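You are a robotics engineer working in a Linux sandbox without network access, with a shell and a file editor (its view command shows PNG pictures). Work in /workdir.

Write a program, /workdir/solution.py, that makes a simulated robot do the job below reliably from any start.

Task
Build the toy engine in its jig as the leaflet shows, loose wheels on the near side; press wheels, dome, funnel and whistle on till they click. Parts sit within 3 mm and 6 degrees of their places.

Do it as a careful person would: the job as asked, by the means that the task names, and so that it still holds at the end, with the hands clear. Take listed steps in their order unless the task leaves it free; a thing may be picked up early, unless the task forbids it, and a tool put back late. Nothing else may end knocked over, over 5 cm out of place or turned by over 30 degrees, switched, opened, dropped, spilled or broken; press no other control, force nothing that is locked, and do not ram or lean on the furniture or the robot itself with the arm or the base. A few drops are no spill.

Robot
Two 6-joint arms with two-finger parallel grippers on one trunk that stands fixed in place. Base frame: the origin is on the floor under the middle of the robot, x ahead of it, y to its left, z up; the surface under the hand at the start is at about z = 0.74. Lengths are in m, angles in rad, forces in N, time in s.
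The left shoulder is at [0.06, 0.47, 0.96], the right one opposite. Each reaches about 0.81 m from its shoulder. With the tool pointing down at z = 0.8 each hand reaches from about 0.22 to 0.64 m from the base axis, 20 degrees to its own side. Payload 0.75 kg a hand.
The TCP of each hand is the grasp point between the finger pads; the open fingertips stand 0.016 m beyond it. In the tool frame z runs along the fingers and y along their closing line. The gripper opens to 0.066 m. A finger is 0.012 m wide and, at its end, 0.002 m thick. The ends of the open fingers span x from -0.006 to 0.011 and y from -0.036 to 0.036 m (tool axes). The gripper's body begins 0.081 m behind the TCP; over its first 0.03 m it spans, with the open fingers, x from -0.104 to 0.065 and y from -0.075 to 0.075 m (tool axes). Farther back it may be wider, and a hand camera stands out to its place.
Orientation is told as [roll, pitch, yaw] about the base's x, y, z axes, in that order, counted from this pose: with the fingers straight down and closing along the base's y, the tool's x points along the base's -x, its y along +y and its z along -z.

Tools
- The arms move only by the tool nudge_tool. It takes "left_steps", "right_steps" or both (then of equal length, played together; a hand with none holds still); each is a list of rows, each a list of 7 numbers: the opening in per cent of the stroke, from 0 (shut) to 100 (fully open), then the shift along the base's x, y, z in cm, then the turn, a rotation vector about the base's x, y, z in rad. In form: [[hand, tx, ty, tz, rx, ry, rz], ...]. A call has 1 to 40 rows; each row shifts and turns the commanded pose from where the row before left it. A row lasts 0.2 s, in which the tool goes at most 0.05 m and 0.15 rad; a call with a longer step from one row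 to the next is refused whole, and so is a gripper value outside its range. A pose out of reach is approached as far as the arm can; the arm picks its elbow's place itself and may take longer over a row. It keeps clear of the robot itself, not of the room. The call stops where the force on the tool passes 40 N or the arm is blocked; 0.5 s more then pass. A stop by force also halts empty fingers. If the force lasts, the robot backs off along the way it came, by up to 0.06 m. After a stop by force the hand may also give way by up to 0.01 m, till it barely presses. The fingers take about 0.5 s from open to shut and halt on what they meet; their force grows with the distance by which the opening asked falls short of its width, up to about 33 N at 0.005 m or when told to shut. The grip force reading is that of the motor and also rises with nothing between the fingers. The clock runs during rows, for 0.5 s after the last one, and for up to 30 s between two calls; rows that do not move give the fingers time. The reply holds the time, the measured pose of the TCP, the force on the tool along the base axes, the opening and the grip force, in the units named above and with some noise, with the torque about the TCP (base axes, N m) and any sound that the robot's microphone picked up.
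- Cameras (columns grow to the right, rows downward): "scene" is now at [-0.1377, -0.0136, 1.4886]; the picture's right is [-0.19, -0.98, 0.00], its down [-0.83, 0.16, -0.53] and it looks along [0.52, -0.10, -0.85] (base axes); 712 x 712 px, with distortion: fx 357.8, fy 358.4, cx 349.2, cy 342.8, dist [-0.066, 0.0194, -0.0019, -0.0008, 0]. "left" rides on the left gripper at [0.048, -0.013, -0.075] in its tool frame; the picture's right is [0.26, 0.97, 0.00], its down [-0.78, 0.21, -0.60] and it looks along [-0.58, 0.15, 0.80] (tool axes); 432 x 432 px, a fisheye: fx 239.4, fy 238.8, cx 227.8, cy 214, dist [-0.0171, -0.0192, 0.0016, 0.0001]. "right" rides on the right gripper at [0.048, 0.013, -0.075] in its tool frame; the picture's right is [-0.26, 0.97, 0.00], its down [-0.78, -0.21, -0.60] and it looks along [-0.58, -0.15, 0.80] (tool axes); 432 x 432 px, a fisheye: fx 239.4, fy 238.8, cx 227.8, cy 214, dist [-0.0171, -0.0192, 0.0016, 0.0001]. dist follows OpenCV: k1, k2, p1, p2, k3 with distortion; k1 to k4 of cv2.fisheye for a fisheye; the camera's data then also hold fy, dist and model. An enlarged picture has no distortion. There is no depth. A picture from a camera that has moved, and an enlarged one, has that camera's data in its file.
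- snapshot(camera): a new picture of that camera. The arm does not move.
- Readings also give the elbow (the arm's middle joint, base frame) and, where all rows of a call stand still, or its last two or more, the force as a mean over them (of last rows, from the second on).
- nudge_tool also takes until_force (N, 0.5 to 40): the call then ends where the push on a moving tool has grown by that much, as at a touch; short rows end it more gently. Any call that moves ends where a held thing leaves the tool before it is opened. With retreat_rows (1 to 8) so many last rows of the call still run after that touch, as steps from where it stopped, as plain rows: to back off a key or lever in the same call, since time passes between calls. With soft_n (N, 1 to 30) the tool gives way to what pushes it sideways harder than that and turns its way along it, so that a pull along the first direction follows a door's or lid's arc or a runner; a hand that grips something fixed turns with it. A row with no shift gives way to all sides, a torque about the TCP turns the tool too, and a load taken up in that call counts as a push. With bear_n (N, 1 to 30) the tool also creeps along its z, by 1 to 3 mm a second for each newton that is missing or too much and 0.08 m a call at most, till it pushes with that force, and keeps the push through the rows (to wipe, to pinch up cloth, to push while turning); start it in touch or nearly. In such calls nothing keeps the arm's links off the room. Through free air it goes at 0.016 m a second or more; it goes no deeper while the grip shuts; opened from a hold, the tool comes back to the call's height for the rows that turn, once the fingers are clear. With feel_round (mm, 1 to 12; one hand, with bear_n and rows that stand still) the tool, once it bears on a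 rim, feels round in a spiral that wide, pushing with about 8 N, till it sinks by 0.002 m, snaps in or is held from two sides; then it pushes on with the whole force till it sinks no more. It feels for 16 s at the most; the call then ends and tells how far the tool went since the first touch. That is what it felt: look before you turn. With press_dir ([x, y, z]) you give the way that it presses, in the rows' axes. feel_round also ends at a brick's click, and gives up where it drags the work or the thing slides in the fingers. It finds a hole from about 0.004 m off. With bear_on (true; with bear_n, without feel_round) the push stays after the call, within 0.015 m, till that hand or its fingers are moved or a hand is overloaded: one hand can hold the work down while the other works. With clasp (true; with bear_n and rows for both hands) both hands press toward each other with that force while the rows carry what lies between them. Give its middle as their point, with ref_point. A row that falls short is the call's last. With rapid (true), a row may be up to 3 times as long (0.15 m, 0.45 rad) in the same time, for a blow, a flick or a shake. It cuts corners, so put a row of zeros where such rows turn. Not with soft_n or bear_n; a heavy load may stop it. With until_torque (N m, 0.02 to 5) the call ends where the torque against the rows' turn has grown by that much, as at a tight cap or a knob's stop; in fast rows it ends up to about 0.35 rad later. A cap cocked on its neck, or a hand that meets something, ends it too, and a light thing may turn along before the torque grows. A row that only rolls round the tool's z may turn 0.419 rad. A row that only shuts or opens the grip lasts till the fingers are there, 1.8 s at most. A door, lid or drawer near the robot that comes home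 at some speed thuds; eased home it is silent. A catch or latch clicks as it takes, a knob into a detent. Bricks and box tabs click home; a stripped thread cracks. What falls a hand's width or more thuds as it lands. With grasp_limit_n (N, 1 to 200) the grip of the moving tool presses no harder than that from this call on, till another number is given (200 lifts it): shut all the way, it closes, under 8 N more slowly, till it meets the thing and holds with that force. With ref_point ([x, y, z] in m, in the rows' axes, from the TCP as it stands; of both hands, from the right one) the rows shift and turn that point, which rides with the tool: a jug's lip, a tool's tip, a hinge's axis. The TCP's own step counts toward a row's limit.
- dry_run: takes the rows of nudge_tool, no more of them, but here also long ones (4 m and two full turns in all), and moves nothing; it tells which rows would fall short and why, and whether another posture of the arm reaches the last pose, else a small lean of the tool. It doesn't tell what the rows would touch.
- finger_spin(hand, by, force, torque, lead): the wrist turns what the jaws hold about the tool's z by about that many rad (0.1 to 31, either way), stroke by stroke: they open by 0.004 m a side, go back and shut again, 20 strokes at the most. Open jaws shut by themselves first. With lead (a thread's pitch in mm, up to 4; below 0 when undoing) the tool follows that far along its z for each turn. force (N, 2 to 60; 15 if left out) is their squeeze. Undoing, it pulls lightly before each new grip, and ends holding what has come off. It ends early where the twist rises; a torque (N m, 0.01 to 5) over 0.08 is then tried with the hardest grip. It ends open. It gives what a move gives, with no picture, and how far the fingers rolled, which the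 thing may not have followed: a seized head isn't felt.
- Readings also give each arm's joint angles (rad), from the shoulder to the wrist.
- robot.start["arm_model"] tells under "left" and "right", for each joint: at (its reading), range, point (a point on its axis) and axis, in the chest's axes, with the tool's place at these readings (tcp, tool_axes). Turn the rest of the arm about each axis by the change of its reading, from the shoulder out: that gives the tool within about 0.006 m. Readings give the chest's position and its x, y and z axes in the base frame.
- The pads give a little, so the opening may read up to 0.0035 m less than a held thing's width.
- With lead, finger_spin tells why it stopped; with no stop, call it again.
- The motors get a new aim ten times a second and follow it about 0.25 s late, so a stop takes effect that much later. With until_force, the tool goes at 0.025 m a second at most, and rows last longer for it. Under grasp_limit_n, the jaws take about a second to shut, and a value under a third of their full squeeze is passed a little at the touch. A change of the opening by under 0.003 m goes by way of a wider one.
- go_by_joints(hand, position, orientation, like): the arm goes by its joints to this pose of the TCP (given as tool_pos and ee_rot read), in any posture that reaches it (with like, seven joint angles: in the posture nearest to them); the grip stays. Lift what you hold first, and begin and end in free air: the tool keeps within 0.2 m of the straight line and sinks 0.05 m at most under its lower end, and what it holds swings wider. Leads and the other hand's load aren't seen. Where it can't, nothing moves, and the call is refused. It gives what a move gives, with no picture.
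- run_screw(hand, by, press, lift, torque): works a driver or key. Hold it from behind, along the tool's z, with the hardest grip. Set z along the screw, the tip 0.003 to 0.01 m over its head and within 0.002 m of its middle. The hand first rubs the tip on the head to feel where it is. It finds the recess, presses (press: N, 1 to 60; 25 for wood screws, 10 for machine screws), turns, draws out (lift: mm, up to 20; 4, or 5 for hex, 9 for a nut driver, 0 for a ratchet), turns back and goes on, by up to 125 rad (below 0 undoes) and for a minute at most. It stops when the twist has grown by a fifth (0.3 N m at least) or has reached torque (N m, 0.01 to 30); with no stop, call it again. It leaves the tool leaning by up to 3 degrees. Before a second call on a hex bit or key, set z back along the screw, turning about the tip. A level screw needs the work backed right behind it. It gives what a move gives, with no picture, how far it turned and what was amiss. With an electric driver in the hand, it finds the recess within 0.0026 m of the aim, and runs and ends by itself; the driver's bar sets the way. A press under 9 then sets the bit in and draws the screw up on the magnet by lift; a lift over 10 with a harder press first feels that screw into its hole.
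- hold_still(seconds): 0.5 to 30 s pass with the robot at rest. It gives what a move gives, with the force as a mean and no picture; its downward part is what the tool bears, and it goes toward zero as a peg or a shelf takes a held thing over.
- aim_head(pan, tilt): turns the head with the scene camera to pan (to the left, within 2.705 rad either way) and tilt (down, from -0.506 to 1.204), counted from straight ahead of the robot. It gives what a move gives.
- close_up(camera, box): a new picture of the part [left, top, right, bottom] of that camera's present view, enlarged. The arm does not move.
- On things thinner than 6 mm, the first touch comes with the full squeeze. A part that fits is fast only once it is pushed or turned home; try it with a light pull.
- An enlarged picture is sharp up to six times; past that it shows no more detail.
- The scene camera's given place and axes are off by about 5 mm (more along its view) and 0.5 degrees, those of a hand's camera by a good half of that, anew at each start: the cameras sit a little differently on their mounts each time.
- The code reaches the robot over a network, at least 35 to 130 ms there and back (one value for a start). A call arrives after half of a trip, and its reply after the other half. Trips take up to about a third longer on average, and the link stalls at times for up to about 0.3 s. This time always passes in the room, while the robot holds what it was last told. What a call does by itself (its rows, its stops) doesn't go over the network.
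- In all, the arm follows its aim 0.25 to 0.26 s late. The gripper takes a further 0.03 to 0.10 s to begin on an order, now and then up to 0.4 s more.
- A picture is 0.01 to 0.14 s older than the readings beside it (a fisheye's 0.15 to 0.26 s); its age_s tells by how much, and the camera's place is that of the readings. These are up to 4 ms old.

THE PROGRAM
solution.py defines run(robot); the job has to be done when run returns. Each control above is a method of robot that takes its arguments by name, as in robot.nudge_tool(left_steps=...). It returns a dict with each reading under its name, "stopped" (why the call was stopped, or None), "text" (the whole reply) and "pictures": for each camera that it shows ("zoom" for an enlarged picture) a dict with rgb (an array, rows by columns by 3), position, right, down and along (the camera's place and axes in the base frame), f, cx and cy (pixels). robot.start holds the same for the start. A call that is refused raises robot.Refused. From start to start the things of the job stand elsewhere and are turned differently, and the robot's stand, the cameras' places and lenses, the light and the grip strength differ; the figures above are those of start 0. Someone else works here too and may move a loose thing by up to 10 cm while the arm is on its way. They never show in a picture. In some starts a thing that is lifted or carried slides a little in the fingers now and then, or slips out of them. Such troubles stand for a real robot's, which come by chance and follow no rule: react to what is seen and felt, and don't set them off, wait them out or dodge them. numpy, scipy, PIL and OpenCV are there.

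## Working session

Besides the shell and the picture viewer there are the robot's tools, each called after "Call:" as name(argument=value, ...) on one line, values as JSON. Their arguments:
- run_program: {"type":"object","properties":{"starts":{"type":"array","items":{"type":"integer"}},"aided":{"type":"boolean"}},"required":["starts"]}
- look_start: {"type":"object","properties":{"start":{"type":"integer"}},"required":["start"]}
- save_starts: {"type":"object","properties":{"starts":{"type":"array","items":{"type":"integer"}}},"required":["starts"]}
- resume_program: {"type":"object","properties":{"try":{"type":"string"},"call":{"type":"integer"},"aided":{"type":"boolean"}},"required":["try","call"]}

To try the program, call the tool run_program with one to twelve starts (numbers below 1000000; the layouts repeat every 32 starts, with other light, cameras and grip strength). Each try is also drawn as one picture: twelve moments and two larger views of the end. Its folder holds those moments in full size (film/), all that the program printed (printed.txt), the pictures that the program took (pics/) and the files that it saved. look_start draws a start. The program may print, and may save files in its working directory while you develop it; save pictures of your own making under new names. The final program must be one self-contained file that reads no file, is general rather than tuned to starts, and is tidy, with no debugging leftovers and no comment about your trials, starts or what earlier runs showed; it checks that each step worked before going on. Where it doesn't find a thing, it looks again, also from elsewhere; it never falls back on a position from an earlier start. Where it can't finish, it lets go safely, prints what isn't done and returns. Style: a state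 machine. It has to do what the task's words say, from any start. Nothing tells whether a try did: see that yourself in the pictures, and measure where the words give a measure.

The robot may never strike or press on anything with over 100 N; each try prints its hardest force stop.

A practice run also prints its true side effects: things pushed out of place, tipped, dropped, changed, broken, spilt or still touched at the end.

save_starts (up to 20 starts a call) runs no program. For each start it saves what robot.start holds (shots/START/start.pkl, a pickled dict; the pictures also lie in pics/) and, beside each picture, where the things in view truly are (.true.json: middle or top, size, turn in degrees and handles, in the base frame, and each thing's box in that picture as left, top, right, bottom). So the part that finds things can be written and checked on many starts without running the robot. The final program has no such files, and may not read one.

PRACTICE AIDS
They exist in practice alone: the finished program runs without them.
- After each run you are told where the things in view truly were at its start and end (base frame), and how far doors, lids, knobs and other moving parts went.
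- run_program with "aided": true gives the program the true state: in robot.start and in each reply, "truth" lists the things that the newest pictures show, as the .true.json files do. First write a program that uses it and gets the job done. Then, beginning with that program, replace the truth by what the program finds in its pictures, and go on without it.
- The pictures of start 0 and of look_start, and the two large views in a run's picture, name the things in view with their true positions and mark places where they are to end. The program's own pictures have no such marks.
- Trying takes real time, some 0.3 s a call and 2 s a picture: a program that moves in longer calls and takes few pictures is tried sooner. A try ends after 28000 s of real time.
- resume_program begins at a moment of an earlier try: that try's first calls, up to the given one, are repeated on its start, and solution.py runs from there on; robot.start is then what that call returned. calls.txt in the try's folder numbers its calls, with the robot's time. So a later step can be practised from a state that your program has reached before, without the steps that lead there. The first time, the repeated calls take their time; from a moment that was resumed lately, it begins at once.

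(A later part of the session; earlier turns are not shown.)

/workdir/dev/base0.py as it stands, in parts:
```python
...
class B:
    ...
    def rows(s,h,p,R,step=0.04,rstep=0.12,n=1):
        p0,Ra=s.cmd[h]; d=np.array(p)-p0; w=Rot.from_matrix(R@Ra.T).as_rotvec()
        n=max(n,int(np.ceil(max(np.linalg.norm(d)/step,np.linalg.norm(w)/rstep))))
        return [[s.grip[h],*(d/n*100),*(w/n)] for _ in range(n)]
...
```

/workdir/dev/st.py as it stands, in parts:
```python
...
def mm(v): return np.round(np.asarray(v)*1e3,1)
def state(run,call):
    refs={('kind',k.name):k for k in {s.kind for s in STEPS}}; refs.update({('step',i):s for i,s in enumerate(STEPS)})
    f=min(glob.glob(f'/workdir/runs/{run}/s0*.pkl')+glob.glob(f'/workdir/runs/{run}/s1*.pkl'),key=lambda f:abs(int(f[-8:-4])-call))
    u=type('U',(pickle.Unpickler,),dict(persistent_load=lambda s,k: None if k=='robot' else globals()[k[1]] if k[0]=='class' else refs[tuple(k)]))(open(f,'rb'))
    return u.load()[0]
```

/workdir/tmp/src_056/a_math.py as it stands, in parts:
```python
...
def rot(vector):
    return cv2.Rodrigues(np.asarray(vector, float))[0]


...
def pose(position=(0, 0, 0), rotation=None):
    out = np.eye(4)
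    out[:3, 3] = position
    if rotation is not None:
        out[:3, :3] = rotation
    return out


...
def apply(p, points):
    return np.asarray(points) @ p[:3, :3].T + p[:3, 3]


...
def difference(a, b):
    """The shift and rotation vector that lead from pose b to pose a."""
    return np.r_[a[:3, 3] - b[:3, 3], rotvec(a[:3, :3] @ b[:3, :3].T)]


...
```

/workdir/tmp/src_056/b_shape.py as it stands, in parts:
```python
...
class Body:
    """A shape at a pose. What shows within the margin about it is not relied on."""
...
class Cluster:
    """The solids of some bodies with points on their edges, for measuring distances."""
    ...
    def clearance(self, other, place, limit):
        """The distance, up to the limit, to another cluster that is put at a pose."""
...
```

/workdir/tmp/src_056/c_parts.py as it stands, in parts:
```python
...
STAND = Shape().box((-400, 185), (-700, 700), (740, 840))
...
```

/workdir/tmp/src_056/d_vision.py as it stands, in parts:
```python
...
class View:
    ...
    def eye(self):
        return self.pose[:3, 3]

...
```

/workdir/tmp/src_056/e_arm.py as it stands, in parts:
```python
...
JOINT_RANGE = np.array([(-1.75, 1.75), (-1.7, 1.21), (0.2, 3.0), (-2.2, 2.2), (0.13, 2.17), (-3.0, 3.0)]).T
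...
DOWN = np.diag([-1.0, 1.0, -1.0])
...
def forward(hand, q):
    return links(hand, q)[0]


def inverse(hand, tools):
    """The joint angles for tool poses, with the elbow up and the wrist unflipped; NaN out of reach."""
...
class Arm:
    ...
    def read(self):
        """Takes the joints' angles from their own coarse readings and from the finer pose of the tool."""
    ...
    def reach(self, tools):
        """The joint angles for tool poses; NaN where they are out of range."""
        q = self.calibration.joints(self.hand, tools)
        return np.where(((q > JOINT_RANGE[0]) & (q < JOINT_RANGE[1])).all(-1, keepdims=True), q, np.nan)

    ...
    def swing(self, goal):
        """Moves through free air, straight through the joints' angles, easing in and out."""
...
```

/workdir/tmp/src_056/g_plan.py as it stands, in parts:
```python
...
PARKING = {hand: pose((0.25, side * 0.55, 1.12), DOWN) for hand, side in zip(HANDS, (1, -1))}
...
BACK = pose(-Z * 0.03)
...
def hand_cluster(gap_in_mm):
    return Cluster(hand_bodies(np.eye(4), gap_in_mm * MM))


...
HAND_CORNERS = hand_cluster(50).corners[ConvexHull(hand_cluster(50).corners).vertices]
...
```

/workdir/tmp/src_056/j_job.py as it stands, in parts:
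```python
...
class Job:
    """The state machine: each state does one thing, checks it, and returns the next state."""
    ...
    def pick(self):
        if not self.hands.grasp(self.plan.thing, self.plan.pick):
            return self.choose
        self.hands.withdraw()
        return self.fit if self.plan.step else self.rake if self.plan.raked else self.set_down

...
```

```bash
cd /workdir; cat dev/log.sh dev/sum.sh dev/st.py dev/ed.py; cat dev/dbg.py | head -150; ls runs/056_start31 | head -30
```

```text
#!/bin/bash
# log.sh run [from-pattern] : compact log
grep -v '^      f' /workdir/runs/$1/o.txt | awk -v pat="${2:-PLAN}" '$0~pat{p=1} p' | sed 's/  */ /g; s/\[ /[/g' | cut -c1-${3:-170}
#!/bin/bash
for d in /workdir/runs/$1_start*; do echo "== $(basename $d): $(grep -c 'INSPECT' $d/o.txt) fits; $(grep 'END' $d/o.txt | sed 's/  */ /g')"; grep -E 'TROUBLE|Traceback|Error|engine is built' $d/o.txt | sed 's/  */ /g' | cut -c1-200 | head -${2:-8}; done
"""loads a saved job state offline: exec this, then job=state('045_start4',391)"""
exec(open('/workdir/dev/lib.py').read())
def mm(v): return np.round(np.asarray(v)*1e3,1)
def state(run,call):
    refs={('kind',k.name):k for k in {s.kind for s in STEPS}}; refs.update({('step',i):s for i,s in enumerate(STEPS)})
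    f=min(glob.glob(f'/workdir/runs/{run}/s0*.pkl')+glob.glob(f'/workdir/runs/{run}/s1*.pkl'),key=lambda f:abs(int(f[-8:-4])-call))
    u=type('U',(pickle.Unpickler,),dict(persistent_load=lambda s,k: None if k=='robot' else globals()[k[1]] if k[0]=='class' else refs[tuple(k)]))(open(f,'rb'))
    return u.load()[0]
def sub(path,old,new,count=1):
    p='/workdir/src/'+[f for f in __import__('os').listdir('/workdir/src') if f.startswith(path)][0] if '/' not in path else path
    s=open(p).read()
    assert s.count(old)>=1,('missing',path,old[:60])
    assert count!=1 or s.count(old)==1,('ambiguous',path,old[:60])
    open(p,'w').write(s.replace(old,new))
def method(path,name,new,indent=4):
    """replaces (or with new='' removes) a def"""
    import re,os
    p='/workdir/src/'+[f for f in os.listdir('/workdir/src') if f.startswith(path)][0]
    s=open(p).read(); pad=' '*indent
    m=list(re.finditer(r'^%sdef %s\(.*\n(?:(?:%s .*)?\n)*'%(pad,name,pad),s,flags=re.M)); assert len(m)==1,(name,len(m)); m=m[0]
    tail='\n'*(len(m.group())-len(m.group().rstrip('\n')))
    open(p,'w').write(s[:m.start()]+(new.strip('\n')+tail if new else '')+s[m.end():])

import pickle,time,sys,traceback,os,io
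from PIL import Image
np.set_printoptions(precision=2,suppress=True,linewidth=200)
_out=open('o.txt','w'); _n=[0]; _J=[None]; _calls=[0]; _t0=time.time()
def P(*a): print('%4.0f'%(_J[0].link.readings.get('clock',0) if _J[0] else 0),*a,file=_out,flush=True)
def mm(v): return np.round(np.asarray(v)*1e3,1)
_vi=View.__init__
def _view(self,p): _vi(self,p); self.rgb=np.asarray(p['rgb']); self.picture=p; _n[0]+=1; self.number=_n[0]
View.__init__=_view
_mi=Match.__init__; _last=[None]; _all=[]
def _match(self,views,bodies,hiders,pivot,spread,plain=False):
    _mi(self,views,bodies,hiders,pivot,spread,plain); v=views[0]; _last[0]=self; _all.append(self.score)
    if v.fingers or bodies[0].colour!='white' and len(views)==1 and spread.shape[1] in (3,5) and abs(spread[2]).max()>0:
        o=Outline(v,bodies,hiders,self.motion); v.drawn=getattr(v,'drawn',[])+[(v.project(apply(self.motion,o.points)),o.rim,self.score)]
        s=648/v.rgb.shape[1]; im=cv2.resize(v.rgb,None,fx=s,fy=s,interpolation=cv2.INTER_CUBIC)
        for k,(uv,rim,sc) in enumerate(v.drawn[-4:]):
            col=[(0,255,0),(255,0,255),(0,255,255),(255,255,0)][k%4]
            for u,w in uv: cv2.circle(im,(int(((u+.5)*s-.5)*16),int(((w+.5)*s-.5)*16)),11,col,-1,cv2.LINE_AA,4)
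            cv2.putText(im,'%.2f'%sc,(5,60+20*k),0,.6,col,2)
        Image.fromarray(im).save('v%03d.jpg'%v.number,quality=85)
Match.__init__=_match
def wrapm(cls,name,after):
    f=getattr(cls,name)
    def g(self,*a,**k):
        pre=after.__defaults__[0](self,*a,**k) if after.__defaults__ else None
        r=f(self,*a,**k); after(self,r,a,k,*([pre] if after.__defaults__ else [])); return r
    setattr(cls,name,g)
def sc(): m=_last[0]; return 'v%d %.2f/%d'%(m.views[0].number,m.score,m.count)
wrapm(Eyes,'sight_engine',lambda s,r,a,k: P('  engine',sc(),'none' if r is None else mm(apply(r,s.world.jig[:3,3]+Z*.07)-s.world.jig[:3,3]-Z*.07)))
wrapm(Eyes,'locate',lambda s,r,a,k,pre=lambda s,v,t,*a,**k:t.pose: P('  locate',a[1].kind.name,sc(),bool(r),mm(difference(a[1].pose,pre))))
wrapm(Eyes,'sight_held',lambda s,r,a,k,pre=lambda s,v,l,*a,**k:(l.taken,len(_all)): P('  held v%d'%a[0].number,' '.join('%.2f'%m for m in _all[pre[1]:]),'n',_last[0].count,'%.2f'%r,'SLID' if a[1].taken is not pre[0] else '',mm(difference(inv(a[1].hold),inv(pre[0]))),'gap',mm(a[1].arm.gap)))
wrapm(Eyes,'sight_axle',lambda s,r,a,k: P('  axle',sc(),bool(r),'tip',mm(apply(inv(s.world.jig)@a[1].pose,Z*.066)),'tilt %.1f'%np.degrees(np.arcsin(a[1].pose[2,2]))))
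wrapm(Eyes,'sight_through_wheel',lambda s,r,a,k: P('  bore',sc(),'hole %.2f'%_all[-2],bool(r[0]),bool(r[1]),'tip in wheel',mm(apply(inv(a[0].place)@a[1].pose,Z*.066)),'in jig',mm(apply(inv(s.world.jig)@a[1].pose,Z*.066))))
wrapm(Eyes,'search',lambda s,r,a,k: P('  search v%d'%a[0].number,[(t.kind.name,mm(t.middle).round()) for t in r]))
wrapm(Eyes,'survey',lambda s,r,a,k: (P('  survey missing',[x.name for x in s.world.missing()],'fallen',[(t.kind.name,mm(t.middle).round()) for t in s.world.loose_things() if not t.upright]),
   os.path.exists('world.pkl') or pickle.dump((s.world.jig,s.world.leaflet,[(t.kind.name,t.pose) for t in s.world.things]),open('world.pkl','wb'))))
wrapm(Arm,'advance',lambda s,r,a,k,pre=lambda *a,**k:_calls[0]: _calls[0]>pre and P('  adv',r,'n',_calls[0]-pre,'end',mm(a[3]),'miss',mm(s.miss(a[0],a[1])),'lag',mm(s.tool[:3,3]-s.calibration.tool(s.hand,s.goal)[:3,3])))
wrapm(Arm,'settle',lambda s,r,a,k,pre=lambda *a,**k:_calls[0]: P('  settle n',_calls[0]-pre,mm(s.miss(a[0],a[2]))))
wrapm(Arm,'bear',lambda s,r,a,k,pre=lambda s,f,p:apply(s.tool,p): norm(a[0])>0 and P('  bear',a[0],'moved',mm(apply(s.tool,a[1])-pre),'F',s.link.readings[s.hand+'_force']))
wrapm(Arm,'set_gap',lambda s,r,a,k: P('  gap',mm(a[0]),'->',mm(s.gap)))
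_lc=Link.call
def _call(self,control,**a):
    try: r=_lc(self,control,**a)
    finally: _calls[0]+=1
    if KEEP:
        rec=dict(r,pictures={c:dict(p,rgb=cv2.imencode('.png',np.asarray(p['rgb']))[1]) for c,p in (r.get('pictures') or {}).items()}); rec.pop('arm_model',0)
        with open('replies.pkl','ab') as f: pickle.dump((_calls[0],control,rec),f)
    extra=[l for l in r['text'].splitlines() if not l.startswith(('clock','left_','right_','chest','head','left joints allow','right joints allow'))]
    if control not in ('snapshot','close_up') and extra: P('  #%d'%_calls[0],control,' | '.join(extra)[:260])
    return r
Link.call=_call
_shared={}
def _refs():
    d={('kind',k.name):k for k in {s.kind for s in STEPS}}; d.update({('step',i):s for i,s in enumerate(STEPS)}); return d
class _Pk(pickle.Pickler):
    def persistent_id(s,o):
        if o is s.robot: return 'robot'
        if isinstance(o,Kind): return ('kind',o.name)
        if isinstance(o,Step): return ('step',STEPS.index(o))
        if isinstance(o,type) and globals().get(o.__name__) is o and o.__module__==Job.__module__: return ('class',o.__name__)
def save(job,state):
    keep={k:job.link.readings.pop(k) for k in ('pictures','truth','arm_model') if k in job.link.readings}
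    with open('s%04d.pkl'%_calls[0],'wb') as f: p=_Pk(f); p.robot=job.link.robot; p.dump((job,state,_calls[0],_n[0]))
    job.link.readings.update(keep)
def restore(robot,path):
    u=type('U',(pickle.Unpickler,),dict(persistent_load=lambda s,k: robot if k=='robot' else globals()[k[1]] if k[0]=='class' else _refs()[tuple(k)]))(open(path,'rb'))
    job,state,_calls[0],_n[0]=u.load(); job.link.readings.update(robot.start); _J[0]=job; return job,state
def lean(c): return round(np.degrees(np.arccos(-c.tool[2,2])))
def true(job,name='',near=None):
    t=job.link.readings.get('truth',[]); t=t.get('things',[]) if isinstance(t,dict) else t
    return [(x['name'][-8:],x['centre'],x.get('tilt'),x.get('yaw')) for x in t if name in x['name'] and (near is None or norm(np.array(x['centre'])-near)<.05)]
_base=[0]; STOP=[lambda job,name:False]; HALT=[False]
class Halt(Exception): pass
def _state(name):
    f=getattr(Job,name)
    def g(self):
        _J[0]=self
        if name in ('choose','fit','press','recover','pick'): save(self,name)
        if STOP[0](self,name) or HALT[0] and name=='recover' and sum(self.setbacks.values())>=_base[0]+HALT[0]: raise Halt()
        P(name.upper(),'call',_calls[0],'real %.0f'%(time.time()-_t0)) if name!='choose' else 0
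        t=time.time()
        try: r=f(self)
        except Trouble as e: P('TROUBLE',e); raise
        if name=='choose' and r==self.pick:
            p=self.plan; P(f'PLAN s{_calls[0]} [{self.world.next_step}] {p.thing.kind.name} at {mm(p.thing.middle[:2]).round()} {p.pick.arm.hand} lean {lean(p.pick)}>{lean(p.put)} w {mm(p.pick.grasp.width)} cost {p.pick.cost:.1f}+{p.put.cost:.1f}','FIT' if p.step else 'RAKE' if p.raked else f'to {mm(p.put.place[:2,3]).round()}','%.0fs'%(time.time()-t))
        return r
    setattr(Job,name,g)
for _s in [k for k,v in vars(Job).items() if callable(v) and v.__code__.co_argcount==1 and k not in('unpressed','unfinished')]: _state(_s)
RESUME=[None]
def run(robot):
    try:
        if RESUME[0]: job,state=restore(robot,RESUME[0]); state=getattr(job,state); _base[0]=sum(job.setbacks.values())
        else: job=Job(robot); state=job.start
        job.run(state)
    except Halt: P('HALT')
    except Exception: P(traceback.format_exc()); print('CRASH')
    P('END calls',_calls[0],'views',_n[0],'real %.0f'%(time.time()-_t0),'cpu %.0f'%time.process_time())
TRACE=[False]
def _tr(s,r,a,k):
    if TRACE[0] and k:
        J=inv(_J[0].world.jig); t=s.tool; g=s.calibration.tool(s.hand,s.goal); am=s.calibration.tool(s.hand,s.aim+sag_and_friction(s.hand,s.goal)[0])
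        print('      f%d'%_calls[0],'pads',mm(apply(J@t,PADS)),'lag',mm(apply(t,PADS)-apply(g,PADS)),'dq',mm(s.q-s.goal).round(),'sides',s.sides.astype(int),'F',s.link.readings[s.hand+'_force'],'gap',mm(s.gap),file=_out,flush=True)
wrapm(Arm,'follow',_tr)
wrapm(Hands,'poke',lambda s,r,a,k: P('  poke',a[0].step,None if r is None else (s.out.hand,round(np.degrees(np.arccos(-s.out.tool[2,2]))),mm(r))))
wrapm(Hands,'examine',lambda s,r,a,k: P('  examine',a[0].step or a[0].kind.name,bool(r)))
wrapm(Hands,'squeeze',lambda s,r,a,k: P('  squeeze',r))
calls.txt
film
film.png
o.txt
pics
printed.txt
s0077.pkl
s0113.pkl
s0124.pkl
s0160.pkl
s0172.pkl
s0284.pkl
s0300.pkl
s0340.pkl
s0370.pkl
s0383.pkl
s0423.pkl
s0435.pkl
s0491.pkl
s0510.pkl
s0550.pkl
s0591.pkl
s0632.pkl
s0674.pkl
s0690.pkl
s0792.pkl
s0808.pkl
s0820.pkl
s0845.pkl
s0873.pkl
```

```bash
cd /workdir; cat dev/plan_test.py dev/plan_mc.py; cat dev/mk.py; cat dev/x2.py dev/x3.py | head -120
```

```text
exec(open('/workdir/dev/lib.py').read())
def layouts():
    S,W=pickle.load(open('/workdir/tmp/col.pkl','rb')); W=dict(W)
    for f in sorted(glob.glob('/workdir/runs/*/world.pkl')): W[int(f.split('/')[-2].split('start')[1])%32]=pickle.load(open(f,'rb'))
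    return W
def fake_arms(jig):
    cal=Calibration(jig[:3,3]); arms=[]
    for h in HANDS:
        a=Arm.__new__(Arm); a.hand=h; a.calibration=cal; a.q=a.goal=a.reach(PARKING[h]); arms.append(a)
    return arms
def world_of(st):
    W=layouts(); w=World(); w.jig=W[st][0]; w.leaflet=W[st][1]; w.things=[Thing(kind_of(n),p) for n,p in W[st][2]]; return w
def lean(c): return round(np.degrees(np.arccos(-c.tool[2,2])))
def why(w,arms,t,step):
    pl=Planner(w,arms,w.bodies(t)); picks,fits=pl.fetches(t),pl.fits(step)
    return f'[at {t.middle[:2]} picks {np.isfinite(picks.bounds).sum()}/{len(picks.ranked(3))} fits {np.isfinite(fits.bounds).sum()}/{len(fits.ranked(3))}]'
def simulate(w,arms):
    out=[]
    for step in STEPS:
        if step.kind is KEEPER and step.y>0:
            for s in STEPS[3:6]:
                c=Planner(w,arms,w.fixtures()+w.loose()+[b for t in w.things if t.step and t.step.y!=s.y for b in t.bodies]+[Body(JIG,w.jig)]).pinches(s)
                out.append('PINCH NOPLAN' if c is None else f'pinch {c.arm.hand[0]}{lean(c)} {c.cost:.1f}')
        for n in range(12):
            c=[t for t in w.things if t.kind is step.kind and not t.step]
            if not c: out.append(step.kind.name+' none'); break
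            t0=time.time(); ahead=plan_ahead(w,arms) if step in (STEPS[0],STEPS[11]) else None; p=ahead or plan_step(w,arms,step)
            if p is None or n==11: t=c[0]; out.append(f'{step} NOPLAN '+why(w,arms,t,step)); t.step=step; t.pose=w.jig@step.place; break
            t=p.thing
            out.append(f'{t.kind.name[:3]} {p.pick.arm.hand[0]}{lean(p.pick)}>{lean(p.put)} {p.pick.cost:.1f}+{p.put.cost:.1f}'+('' if p.step else f' RAKE {p.raked.kind.name} {mm(p.stroke[:2]).round()} dip {np.degrees(np.arcsin(min(1,abs(p.put.place[2,0])))):.0f}' if p.raked else ' AHEAD' if ahead else ' REL' if t.kind is step.kind else ' CLEAR')+(' %.0fs'%(time.time()-t0) if time.time()-t0>4 else ''))
            if p.step: t.step=step; t.pose=w.jig@step.place; break
            if p.raked:
                p.raked.pose=shifted(p.raked.pose,p.stroke)
                p.raked.relays+=1
            else: t.pose=p.put.place; t.relays+=1
    return out
if __name__=='__main__':
  t0=time.time(); print({k.name:len(grasps_of(k)) for k in KINDS},'%.1fs'%(time.time()-t0))
  for st in map(int,sys.argv[1:]):
    w=world_of(st); arms=fake_arms(w.jig); t0=time.time(); out=simulate(w,arms)
    print(st,w.jig[:2,3],'%.0fs'%(time.time()-t0),'rel',sum('REL' in o for o in out),'ahead',sum('AHEAD' in o for o in out),'clear',sum('CLEAR' in o for o in out),'; '.join(o for o in out if 'NOPLAN' in o or 'RAKE' in o or 'CLEAR' in o or 'AHEAD' in o or 'none' in o or max(map(float,__import__('re').findall(r'\d+\.\d',o)))>3.5) if os.environ.get('Q') else '; '.join(out),flush=True)
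src=open('/workdir/dev/plan_test.py').read().split("if __name__")[0]; exec(src)
seed=int(sys.argv[1]); rng=np.random.default_rng(seed); W=layouts(); t00=time.time()
while time.time()-t00<float(sys.argv[2]):
    st=int(rng.choice(list(W))); w=world_of(st); arms=fake_arms(w.jig); t=w.things[rng.integers(len(w.things))]
    for _ in range(50):
        a=rng.uniform(0,2*np.pi); d=rng.uniform(.05,.1); p=shifted(t.pose,np.array([np.cos(a),np.sin(a),0])*d); p[:3,:3]=about_z(rng.uniform(-.3,.3))@p[:3,:3]
        if Planner(w,arms,w.bodies(t)).room(t.kind,p)>.008 and p[0,3]>.22 and w.believes(Thing(t.kind,p)): break
    else: continue
    t.pose=p; at=mm(t.middle[:2]-w.jig[:2,3]).round()
    now=Planner(w,arms,w.fixtures()+w.engine_before(last_step(t.kind)))
    if now.picks(t.kind,t.pose).least()<4: print('easy',flush=True); continue
    t0=time.time(); out=simulate(w,arms)
    print('HARD',st,w.jig[:2,3],t.kind.name,at,'%.0fs'%(time.time()-t0),'; '.join(o for o in out if 'NOPLAN' in o or 'RAKE' in o),flush=True)
    if any('NOPLAN' in o for o in out): pickle.dump((st,t.kind.name,p),open(f'/workdir/tmp/np_{seed}_{int(time.time())}.pkl','wb'))
"""mk.py [halt] [keep] [stop=N] [resume=run/call] [x=file]"""
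import sys,glob
a=dict((x.split('=',1)+[''])[:2] for x in sys.argv[1:])
s=''.join(open(f).read() for f in sorted(glob.glob('/workdir/src/*.py')))
if 'clean' not in a:
    s+='\nKEEP=%r\n'%('keep' in a)+open('/workdir/dev/dbg.py').read()
    if 'halt' in a: s+='HALT[0]=%s\n'%(a['halt'] or 1)
    if 'trace' in a: s+='TRACE[0]=True\n'
    if 'stop' in a: s+=f'STOP[0]=lambda job,name: name=="choose" and job.world.next_step is not None and STEPS.index(job.world.next_step)>={a["stop"]} and ({a["stop"]}<6 or not job.world.unsecured())\n'
    if 'resume' in a: r,c=a['resume'].split('/'); s+=f'RESUME[0]="/workdir/runs/{r}/s{int(c):04d}.pkl"\n'
    for x in a.get('x','').split(',') if 'x' in a else (): s+=open('/workdir/dev/'+x).read()
open('/workdir/solution.py','w').write(s.rstrip('\n')+'\n'); compile(s,'solution.py','exec'); print(len(s.splitlines()),'lines')
W=[None]
def TW():
    j=_J[0]; p=apply(j.world.jig,(0,W[0].step.y,.033)); out=[]
    for name,dx in (('axle',0),('loose',-.028)):
        t=[x for x in j.link.readings['truth'] if name in x['name'] and norm(np.array(x['centre'])-p-(dx,0,0))<.025]
        out+=[(round((x['centre'][0]-p[0])*1e3),round(x['centre'][2]*1e3),x['tilt']) for x in t]
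    return out
def tips(a):
    J=inv(_J[0].world.jig)@a.tool; t=[apply(J,(PAD_MIDDLE,s*a.gap/2,FINGERTIP)) for s in (1,-1)]; t.sort(key=lambda v:-v[0]); return mm(np.r_[t[0][::2],t[1][::2]])
_p=Hands.pinch
def pinch(s,w,*a):
    W[0]=w
    try: _p(s,w,*a); P('PINCH',a,w.step,w.home,TW())
    finally: W[0]=None
Hands.pinch=pinch
wrapm(Arm,'bear',lambda s,r,a,k: W[0] and P('T',a[0].round(),tips(s),TW()))
wrapm(Arm,'set_gap',lambda s,r,a,k: W[0] and P('T gap',mm(s.gap),tips(s),TW()))
wrapm(Arm,'settle',lambda s,r,a,k: W[0] and P('T set',tips(s),TW()))
def TT(s,thing):
    t=[x for x in s.link.readings['truth'] if thing.kind.name.split()[-1] in x['name'] and ('loose' in x['name'])==(thing.kind is WHEEL) and ('roof' in x['name'])==(thing.kind is ROOF)]
    p=apply(s.world.jig@thing.step.place,thing.kind.middle); t.sort(key=lambda x:norm(np.array(x['centre'])-p))
    return [(mm(np.array(x['centre'])-p).round(),x['tilt'],x.get('yaw')) for x in t[:1]]
wrapm(Hands,'inspect',lambda s,r,a,k,pre=lambda s,t: P('TRUE',t.step,TT(s,t)): 0)
_pf=Hands.push_flush
def push_flush(s,a):
    W[0]=a
    try: P('T before flush',TW()); _pf(s,a); P('T after flush',TW())
    finally: W[0]=None
Hands.push_flush=push_flush
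def AXS():
    j=_J[0]; out=[]
    for y in SLOTS:
        p=apply(j.world.jig,(0,y*MM,.033)); t=[x for x in j.link.readings['truth'] if 'axle' in x['name'] and norm(np.array(x['centre'])-p)<.028 and x['tilt']>60]
        out+=['%d/%d/%d'%(round(x['centre'][0]*1e3)%100,round(x['centre'][2]*1e3)-773,x['tilt']) for x in t[:1]] or ['-']
    return ' '.join(out)
_ax=['']; _lc2=Link.call
def _call2(self,control,**a):
    r=_lc2(self,control,**a); j=_J[0]
    if j and j.world.jig is not None and j.world.next_step in STEPS[:7] and 'truth' in j.link.readings:
        s=AXS()
        if s!=_ax[0]: _ax[0]=s; P('AX #%d'%_calls[0],s,[f.name for f in traceback.extract_stack() if f.name in vars(Hands) or f.name in('advance','settle','glide','set_gap','bear')][-3:])
    return r
Link.call=_call2
_ra=Hands.rest_axle
def rest_axle(s,level):
    arm=s.load.arm; c=_calls[0]; _ra(s,level)
    P('RELEASE',arm.hand[0],_calls[0]-c,mm(apply(arm.tool,PADS)-apply(level,PADS)),'lag',mm(apply(arm.calibration.tool(arm.hand,arm.goal),PADS)-apply(arm.tool,PADS)),AXS())
Hands.rest_axle=rest_axle
```

```bash
cd /workdir; for s in 31 35 38; do echo == $s; grep -E "meet the robot|PLAN.*foot|TROUBLE" runs/056_start$s/o.txt | sed 's/  */ /g' | cut -c1-230 | head -14; done
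```

```text
== 31
1294 PLAN s1034 [the footplate at +0 mm] footplate at [ 257. -161.] right lean 36>36 w 58.0 cost 4.7+1.3 FIT 5s
1305 #1040 nudge_tool right hand out of reach, approached as far as the arm can: row 2 (row 2: the arm would meet the robot's body; short by 0.002 m and 0.0 rad)
1307 #1043 nudge_tool right hand out of reach, approached as far as the arm can: row 1 (row 1: the arm would meet the robot's body; short by 0.015 m and 0.0 rad)
1307 TROUBLE something holds the right hand up
1315 PLAN s1053 [the footplate at +0 mm] footplate at [ 258. -159.] right lean 30>30 w 58.0 cost 4.5+0.9 FIT 3s
1333 #1062 nudge_tool right hand out of reach, approached as far as the arm can: row 1 (row 1: the arm would meet the robot's body; short by 0.007 m and 0.0 rad)
1333 TROUBLE something holds the right hand up
1341 PLAN s1072 [the footplate at +0 mm] footplate at [ 258. -159.] right lean 36>36 w 58.0 cost 4.3+1.3 FIT 4s
1357 #1078 nudge_tool right hand out of reach, approached as far as the arm can: row 4 (row 4: the arm would meet the robot's body; short by 0.001 m and 0.0 rad)
1359 #1081 nudge_tool right hand out of reach, approached as far as the arm can: row 1 (row 1: the arm would meet the robot's body; short by 0.01 m and 0.0 rad)
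1359 TROUBLE something holds the right hand up
1367 PLAN s1091 [the footplate at +0 mm] footplate at [ 258. -160.] right lean 30>30 w 58.0 cost 4.4+0.9 FIT 2s
1384 #1100 nudge_tool right hand out of reach, approached as far as the arm can: row 1 (row 1: the arm would meet the robot's body; short by 0.007 m and 0.0 rad)
1384 TROUBLE something holds the right hand up
== 35
 770 TROUBLE something holds the right hand up
1412 PLAN s1010 [the footplate at +0 mm] footplate at [391. 64.] right lean 24>24 w 58.0 cost 0.5+0.9 FIT 0s
== 38
 532 TROUBLE the wheel at +0 mm has missed its axle
 574 TROUBLE something holds the right hand up
1495 PLAN s1143 [the footplate at +0 mm] footplate at [369. -52.] right lean 24>24 w 58.0 cost 0.5+0.5 FIT 0s
```

View /workdir/runs/056_start31/film.png

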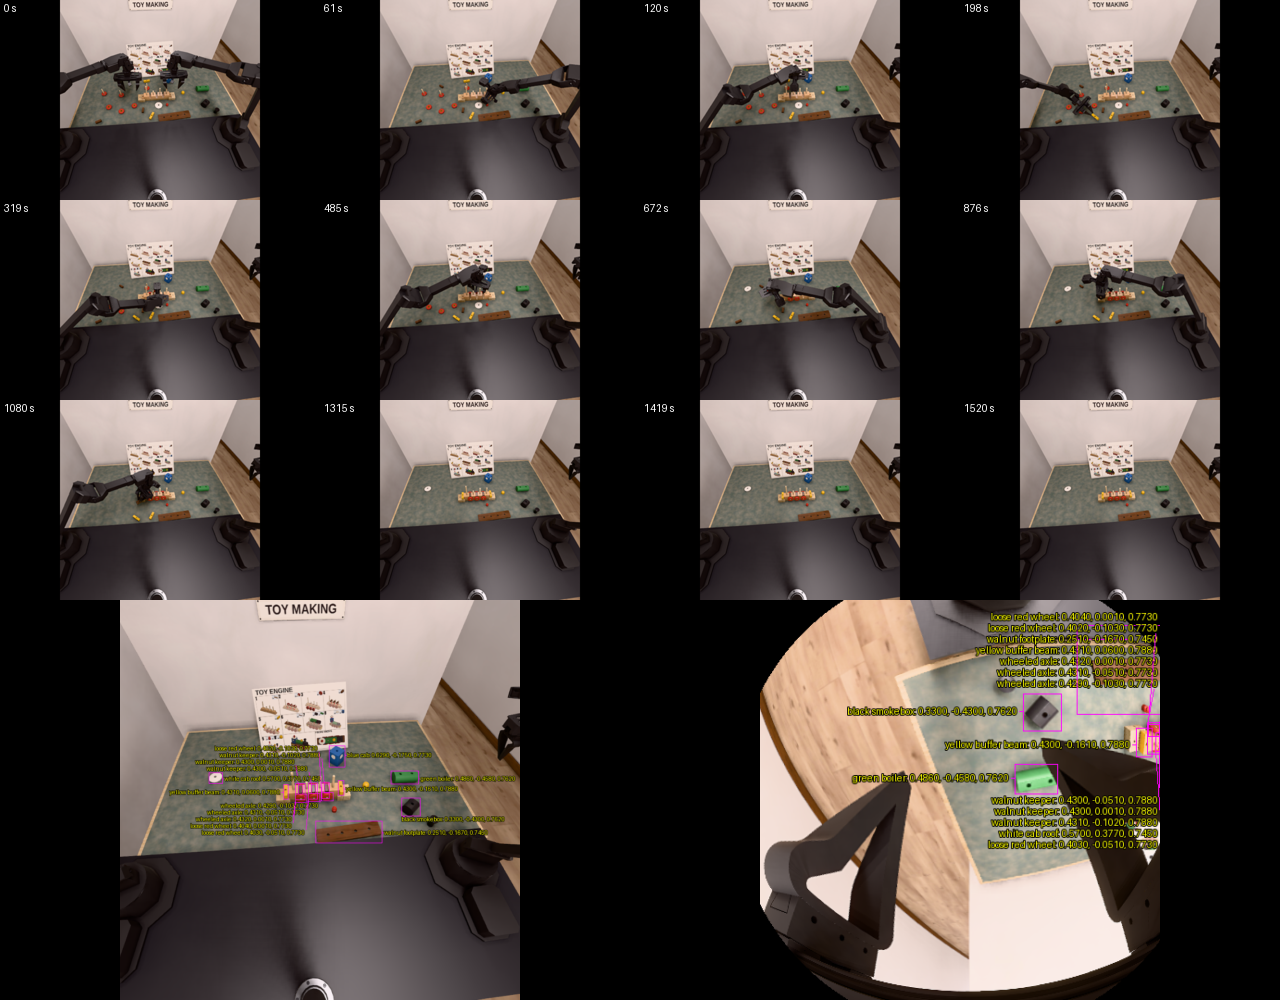

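```bash
cd /workdir; grep -h "meet the robot" runs/*/o.txt | wc -l; grep -l "meet the robot" runs/*/o.txt; cat > tmp/q.py <<'E'
exec(open('/workdir/dev/st.py').read())
import glob
for c in (1034,1053,1072):
    fs=sorted(glob.glob('/workdir/runs/056_start31/s1*.pkl'))
    job=state('056_start31',c); p=job.plan
    arm=p.pick.arm
    for nm,tool in (('target',p.pick.tool),('back',p.pick.tool@BACK)):
        q=arm.reach(tool); nom=forward(arm.hand,q)
        st=Cluster([Body(STAND,np.eye(4))])
        print(c,nm,'true room',mm(st.clearance(hand_cluster(66),tool,.1)),'nominal',mm(st.clearance(hand_cluster(66),nom,.1)),mm(nom[:3,3]),nom[:3,:3].round(2).tolist(), q.round(2))
        pts=apply(nom,HAND_CORNERS); k=pts[:,0].argsort()[:3]; print(mm(pts[k]).tolist(), mm(HAND_CORNERS[k]).tolist())
E
python3 tmp/q.py; sed -n '/s1034/,/TROUBLE/p' runs/056_start31/o.txt | cut -c1-200
```

```text
25
runs/038_start13/o.txt
runs/056_start31/o.txt
1034 target true room 1.9 nominal -16.1 [ 244.1 -227.3  748.1] [[-0.14, 0.99, -0.03], [0.84, 0.13, 0.53], [0.53, 0.05, -0.85]] [0.62 0.41 2.53 1.82 0.48 0.28]
[[168.9, -257.6, 817.8], [169.7, -273.5, 843.2], [175.3, -296.1, 793.5]] [[22.0, -75.0, -73.0], [22.0, -75.0, -103.0], [-24.0, -75.0, -73.0]]
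1034 back true room 3.9 nominal -10.5 [ 246.8 -244.1  772.6] [[-0.14, 0.99, -0.02], [0.84, 0.13, 0.53], [0.53, 0.06, -0.85]] [0.56 0.29 2.57 1.63 0.48 0.43]
[[170.9, -274.2, 841.7], [171.5, -290.2, 867.1], [177.3, -312.7, 817.3]] [[22.0, -75.0, -73.0], [22.0, -75.0, -103.0], [-24.0, -75.0, -73.0]]
1053 target true room 1.1 nominal -14.4 [ 247.9 -204.3  751.1] [[-0.14, 0.99, -0.0], [0.89, 0.13, 0.45], [0.44, 0.06, -0.89]] [0.75 0.38 2.45 1.64 0.33 0.6 ]
[[170.6, -227.0, 821.4], [170.6, -240.4, 848.2], [177.2, -267.7, 801.0]] [[22.0, -75.0, -73.0], [22.0, -75.0, -103.0], [-24.0, -75.0, -73.0]]
1053 back true room 3.8 nominal -7.6 [ 250.4 -217.7  777.6] [[-0.14, 0.99, 0.01], [0.88, 0.12, 0.45], [0.45, 0.07, -0.89]] [0.71 0.27 2.49 1.41 0.35 0.79]
[[172.3, -254.2, 873.9], [172.5, -240.6, 847.2], [178.8, -294.8, 853.3]] [[22.0, -75.0, -103.0], [22.0, -75.0, -73.0], [-24.0, -75.0, -103.0]]
1072 target true room 2.7 nominal -15.3 [ 245.1 -225.6  749. ] [[-0.14, 0.99, -0.03], [0.84, 0.13, 0.53], [0.53, 0.05, -0.85]] [0.63 0.41 2.53 1.81 0.48 0.29]
[[169.7, -255.7, 818.7], [170.5, -271.7, 844.1], [176.0, -294.3, 794.3]] [[22.0, -75.0, -73.0], [22.0, -75.0, -103.0], [-24.0, -75.0, -73.0]]
1072 back true room 4.7 nominal -9.7 [ 247.7 -242.4  773.5] [[-0.14, 0.99, -0.02], [0.84, 0.13, 0.53], [0.53, 0.06, -0.85]] [0.56 0.29 2.57 1.62 0.48 0.44]
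[[171.7, -272.4, 842.5], [172.3, -288.4, 867.9], [178.0, -310.8, 818.1]] [[22.0, -75.0, -73.0], [22.0, -75.0, -103.0], [-24.0, -75.0, -73.0]]
1294 PLAN s1034 [the footplate at +0 mm] footplate at [ 257. -161.] right lean 36>36 w 58.0 cost 4.7+1.3 FIT 5s
1294 PICK call 1034 real 1187
1303   locate footplate v169 0.99/167 True [ 1.1  1.5  1.2  0.  -0.  -2.1]
1305   #1040 nudge_tool right hand out of reach, approached as far as the arm can: row 2 (row 2: the arm would meet the robot's body; short by 0.002 m and 0.0 rad)
1306   locate footplate v170 1.00/168 True [ 0.1  0.1 -0.3 -0.   0.   0.7]
1307   #1043 nudge_tool right hand out of reach, approached as far as the arm can: row 1 (row 1: the arm would meet the robot's body; short by 0.015 m and 0.0 rad)
1307 TROUBLE something holds the right hand up
```

```bash
cd /workdir; cat src/b_shape.py | sed -n 95,160p
```

```text
        for at in places:
            self.mark(circle(radius, top, at), Z).mark(circle(radius, bottom, at), -Z)
        return self


def circle(radius, height, at=(0, 0), count=24):
    angles = np.arange(count) * 2 * np.pi / count
    return np.c_[at[0] + radius * np.cos(angles), at[1] + radius * np.sin(angles), np.full(count, height)]


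class Body:
    """A shape at a pose. What shows within the margin about it is not relied on."""

    def __init__(self, shape, place, colour=None, margin=0.0):
        self.shape, self.pose, self.colour, self.margin = shape, place, colour, margin

    def hides(self, eye, points, skin=0.25 * MM):
        """Which of the points the body hides from the eye."""
        back = inv(self.pose)
        eye, points = apply(back, eye), apply(back, points)
        rays = points - eye
        directions, hidden = unit(rays), np.zeros(len(points), bool)
        for planes, corners in zip(self.shape.solids, self.shape.corners):
            centre = corners.mean(0)
            miss = np.linalg.norm(np.cross(directions, centre - eye), axis=1)
            near = np.flatnonzero(~hidden & (miss < np.linalg.norm(corners - centre, axis=1).max()))
            if len(near):
                height = planes[:, :3] @ eye + planes[:, 3] + skin
                slope = rays[near] @ planes[:, :3].T
                crossing = -height / np.where(np.abs(slope) < 1e-12, 1e-12, slope)
                enter = np.where(slope < 0, crossing, 0).max(1)
                leave = np.where(slope >= 0, crossing, 1).min(1)
                hidden[near] = np.maximum(enter, 0) < np.minimum(leave, 1)
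        return hidden


class Cluster:
    """The solids of some bodies with points on their edges, for measuring distances."""

    def __init__(self, bodies):
        self.planes = [planes @ inv(body.pose) for body in bodies for planes in body.shape.solids]
        self.clouds = [apply(body.pose, cloud) for body in bodies for cloud in body.shape.clouds]
        self.corners = np.concatenate([apply(body.pose, corners) for body in bodies for corners in body.shape.corners])
        self.centres = np.array([(cloud.min(0) + cloud.max(0)) / 2 for cloud in self.clouds])
        self.radii = np.array([np.linalg.norm(cloud - centre, axis=1).max() for cloud, centre in zip(self.clouds, self.centres)])

    def outside(self, solid, points):
        """How far each point lies outside one of the solids, at the least."""
        return (self.planes[solid][:, :3] @ points.T + self.planes[solid][:, 3:]).max(0)

    def distances(self, points):
        return np.min([self.outside(solid, points) for solid in range(len(self.planes))], axis=0)

    def clearance(self, other, place, limit):
        """The distance, up to the limit, to another cluster that is put at a pose."""
        centres, back = apply(place, other.centres), inv(place)
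        gaps = cdist(self.centres, centres) - self.radii[:, None] - other.radii
        for mine in np.flatnonzero(gaps.min(1) < limit):
            near = np.flatnonzero((gaps[mine] < limit) & (self.outside(mine, centres) - other.radii < limit))
            if len(near):
                own = apply(back, self.clouds[mine])
                limit = min([limit, self.outside(mine, apply(place, np.concatenate([other.clouds[k] for k in near]))).min()]
                            + [other.outside(k, own).min() for k in near])
        return limit
```

```bash
cd /workdir; grep -E "PLAN|TROUBLE|survey|search|examine" runs/056_start33/o.txt | sed 's/  */ /g' | cut -c1-200 | head -50; cat runs/056_start33/printed.txt | head
```

```text
 8 survey missing [] fallen []
 174 PLAN s80 [the axle at +52 mm] wheel at [652. 68.] left lean 43>43 w 44.0 cost 2.5+1.1 to [311. 143.] 20s
 189 search v24 []
 189 TROUBLE the wheel is not where it was
 200 survey missing ['wheel'] fallen []
 214 search v32 []
 219 search v33 []
 234 search v34 []
 240 search v35 []
 257 search v36 []
 265 search v37 []
 270 search v38 []
 285 search v39 []
 292 search v40 []
 307 search v41 []
 346 examine buffer beam True
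 427 examine buffer beam True
 436 survey missing ['wheel'] fallen []
 449 search v58 []
 455 search v59 []
 470 search v60 []
 475 search v61 []
 492 search v62 []
 500 search v63 []
 505 search v64 []
 520 search v65 []
 527 search v66 []
 542 search v67 []
 542 PLAN s248 [the axle at +52 mm] buffer beam at [608. 116.] left lean 25>25 w 16.0 cost 1.5+1.2 to [311. -57.] 6s
 587 PLAN s275 [the axle at +52 mm] axle at [454. 504.] left lean 45>45 w 8.0 cost 1.0+1.2 FIT 2s
 646 PLAN s326 [the axle at +0 mm] axle at [422. 117.] left lean 45>45 w 8.0 cost 1.0+1.2 FIT 1s
 735 PLAN s414 [the axle at -52 mm] axle at [618. -74.] right lean 54>36 w 8.0 cost 1.7+0.9 FIT 1s
 838 PLAN s512 [the wheel at +0 mm] wheel at [525. 297.] left lean 36>54 w 44.0 cost 0.7+2.0 FIT 1s
 900 PLAN s570 [the wheel at +52 mm] wheel at [640. 332.] left lean 36>55 w 44.0 cost 0.7+2.6 FIT 0s
 975 examine footplate True
 975 TROUBLE there is no way to fit the wheel at -52 mm
 991 examine the wheel at +0 mm True
1006 examine the wheel at +52 mm True
1020 examine the axle at -52 mm True
1029 survey missing ['wheel'] fallen []
1041 search v160 []
1047 search v161 []
1061 search v162 []
1067 search v163 []
1084 search v164 []
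1090 search v165 []
1095 search v166 []
1109 search v167 []
1116 search v168 []
1131 search v169 []
Setback: the wheel is not where it was.
Setback: there is no way to fit the wheel at -52 mm.
Setback: there is no way to fit the wheel at -52 mm.
Setback: there is no way to fit the wheel at -52 mm.
Setback: there is no way to fit the wheel at -52 mm.
Setback: there is no way to fit the wheel at -52 mm.
Setback: there is no way to fit the wheel at -52 mm.
Setback: there is no way to fit the wheel at -52 mm.
Setback: there is no way to fit the wheel at -52 mm.
Setback: there is no way to fit the wheel at -52 mm.
```

View /workdir/runs/056_start33/film.png

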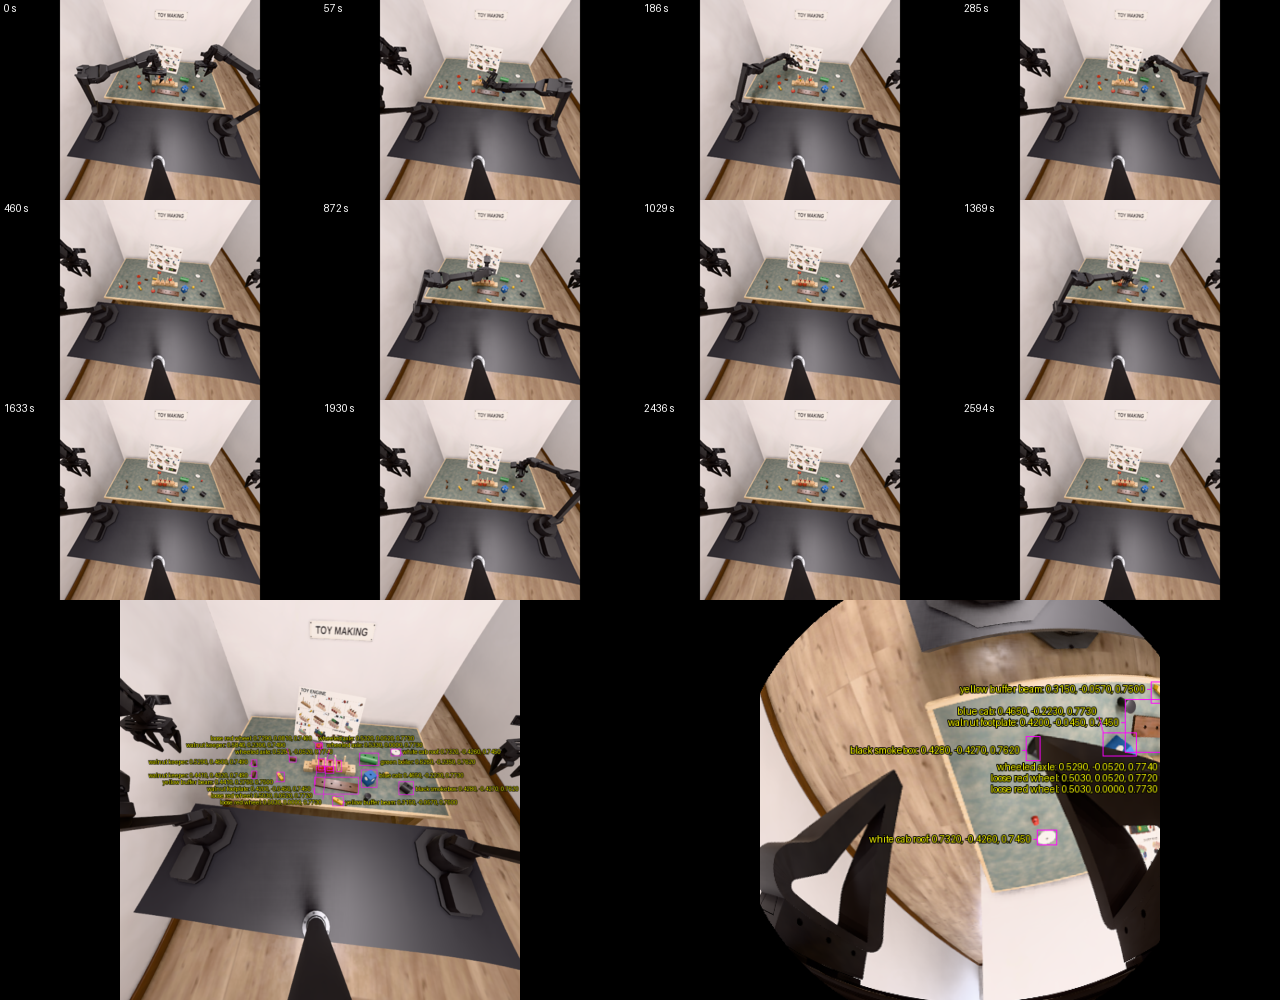

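```bash
cd /workdir; cat > tmp/mv.py <<'E'
import glob,re
for d in sorted(glob.glob('/workdir/runs/05[2-6]_start*')):
    try: L=open(d+'/o.txt').read().splitlines()
    except: continue
    n=0
    for i,l in enumerate(L):
        if ' PLAN ' in l:
            n+=1
            seg=L[i+1:i+6]
            if any('search' in s for s in seg[:4]) and 'PICK' in seg[0]:
                nxt=[s for s in L[i+1:] if ' PLAN ' in s][:1]
                print(d[-11:],n,re.sub(r'\s+',' ',l.split(']',1)[1])[:40],'|',re.sub(r'\s+',' ',[s for s in seg if 'search' in s][0])[:70])
E
python3 tmp/mv.py; ls -d runs/05[2-6]_start* | wc -l
```

```text
/053_start1 8  wheel at [504. -19.] right lean 30>30 w |  886 search v126 [('wheel', array([502., -6., 762.]))]
053_start10 2  buffer beam at [619. 5.] right lean 41> |  236 search v28 [('buffer beam', array([624., -93., 750.]))]
053_start12 11  keeper at [575. 97.] left lean 12>12 w  | 1424 search v169 [('keeper', array([591., 5., 749.]))]
053_start14 7  wheel at [446. -63.] right lean 27>54 w |  915 search v135 []
053_start14 12  axle at [454. -62.] right lean 12>12 w  | 1686 search v221 []
053_start14 13  axle at [494. -55.] right lean 62>30 w  | 1711 search v230 []
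053_start14 14  axle at [454. -63.] right lean 12>12 w  | 1805 search v244 []
/053_start2 5  wheel at [333. 455.] left lean 36>55 w  |  403 search v49 []
/053_start2 15  buffer beam at [331. 327.] left lean 24 | 1254 search v170 []
/053_start2 16  buffer beam at [332. 326.] left lean 24 | 1271 search v179 []
/053_start5 5  wheel at [253. 512.] left lean 36>54 w  |  410 search v66 [('wheel', array([311., 583., 746.]))]
/053_start6 2  buffer beam at [558. -12.] right lean 4 |  249 search v28 []
054_start11 2  axle at [517. 434.] left lean 45>45 w 8 |  225 search v33 []
/054_start2 4  footplate at [351. -23.] right lean 12> |  394 search v54 [('footplate', array([310., 16., 745.]))]
/054_start2 10  keeper at [492. 23.] left lean 30>30 w  |  883 search v134 [('keeper', array([492., 24., 749.]))]
/054_start7 2  axle at [542. 215.] left lean 45>45 w 8 |  238 search v33 []
/054_start8 2  axle at [313. 395.] left lean 45>45 w 8 |  430 search v61 [('axle', array([384., 363., 773.]))]
/054_start8 9  wheel at [389. -99.] right lean 36>54 w | 1133 search v188 []
/054_start8 10  wheel at [ 390. -100.] right lean 36>54 | 1240 search v206 []
/054_start9 1  axle at [264. 282.] left lean 45>45 w 8 |  183 search v24 []
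055_start20 1  axle at [577. 492.] left lean 45>45 w 8 |  168 search v24 []
055_start22 10  keeper at [511. -32.] right lean 17>17  |  991 search v143 [('keeper', array([538., 55., 749.]))]
055_start25 2  buffer beam at [571. 60.] left lean 37> |  355 search v44 [('buffer beam', array([580., -35., 750.]))]
056_start28 14  keeper at [531. 103.] left lean 12>12 w | 1572 search v239 [('keeper', array([540., 190., 749.]))]
056_start29 8  keeper at [431. 416.] left lean 24>24 w |  839 search v122 [('keeper', array([438., 369., 749.]))]
056_start33 1  wheel at [652. 68.] left lean 43>43 w 4 |  189 search v24 []
056_start35 19  smokebox at [ 360. -244.] right lean 12 | 1544 search v207 [('smokebox', array([ 338., -314., 762.]))]
056_start37 21  whistle at [ 433. -249.] right lean 45> | 1612 search v228 [('whistle', array([ 345., -232., 754.]))]
056_start44 2  axle at [350. 425.] left lean 45>45 w 8 |  374 search v44 [('axle', array([440., 384., 773.]))]
056_start57 2  axle at [331. 236.] left lean 45>45 w 8 |  386 search v44 [('axle', array([402., 238., 773.]))]
48
```

```bash
cd /workdir; cat > dev/x_probe.py <<'E'
def run(robot):
    job=Job(robot); _J[0]=job; rng=np.random.default_rng(1); out=[]
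    for arm in job.arms: arm.swing(arm.reach(PARKING[arm.hand]))
    n=0
    while n<110:
        arm=job.arms[n%2]; side=1 if arm.hand=='left' else -1
        R=rot(np.r_[rng.normal(0,.4,2),0])@rot(Z*rng.uniform(-np.pi,np.pi))@DOWN
        y=side*rng.uniform(0.0,0.6); z=rng.choice([.75,.75,.76,.78,.81,.85,.9])
        path=np.array([pose((x,y,z),R) for x in np.arange(.36,.099,-.02)])
        q=inverse(arm.hand,path); ok=((q>JOINT_RANGE[0]+.03)&(q<JOINT_RANGE[1]-.03)).all(1)
        m=np.argmin(np.r_[ok,False])
        if m<8 or np.abs(np.diff(q[:m],axis=0)).max()>.5: continue
        cur=forward(arm.hand,arm.aim); rows=[]
        for qq in np.linspace(arm.aim,q[0],9)[1:]:
            t=forward(arm.hand,qq); rows.append([100]+(difference(t,cur)*(100,100,100,1,1,1)).tolist()); cur=t
        rows.append([100,-2.0*(m-1),0,0,0,0,0])
        try: r=robot.dry_run(**{arm.hand+'_steps':rows})['text']
        except robot.Refused as e: r='refused '+str(e)
        out.append((arm.hand,path[m-1],r)); n+=1
    pickle.dump(out,open('probe.pkl','wb')); print(out[0][2][:500])
E
python3 dev/mk.py x=x_probe.py
```

```text
2756 lines
```

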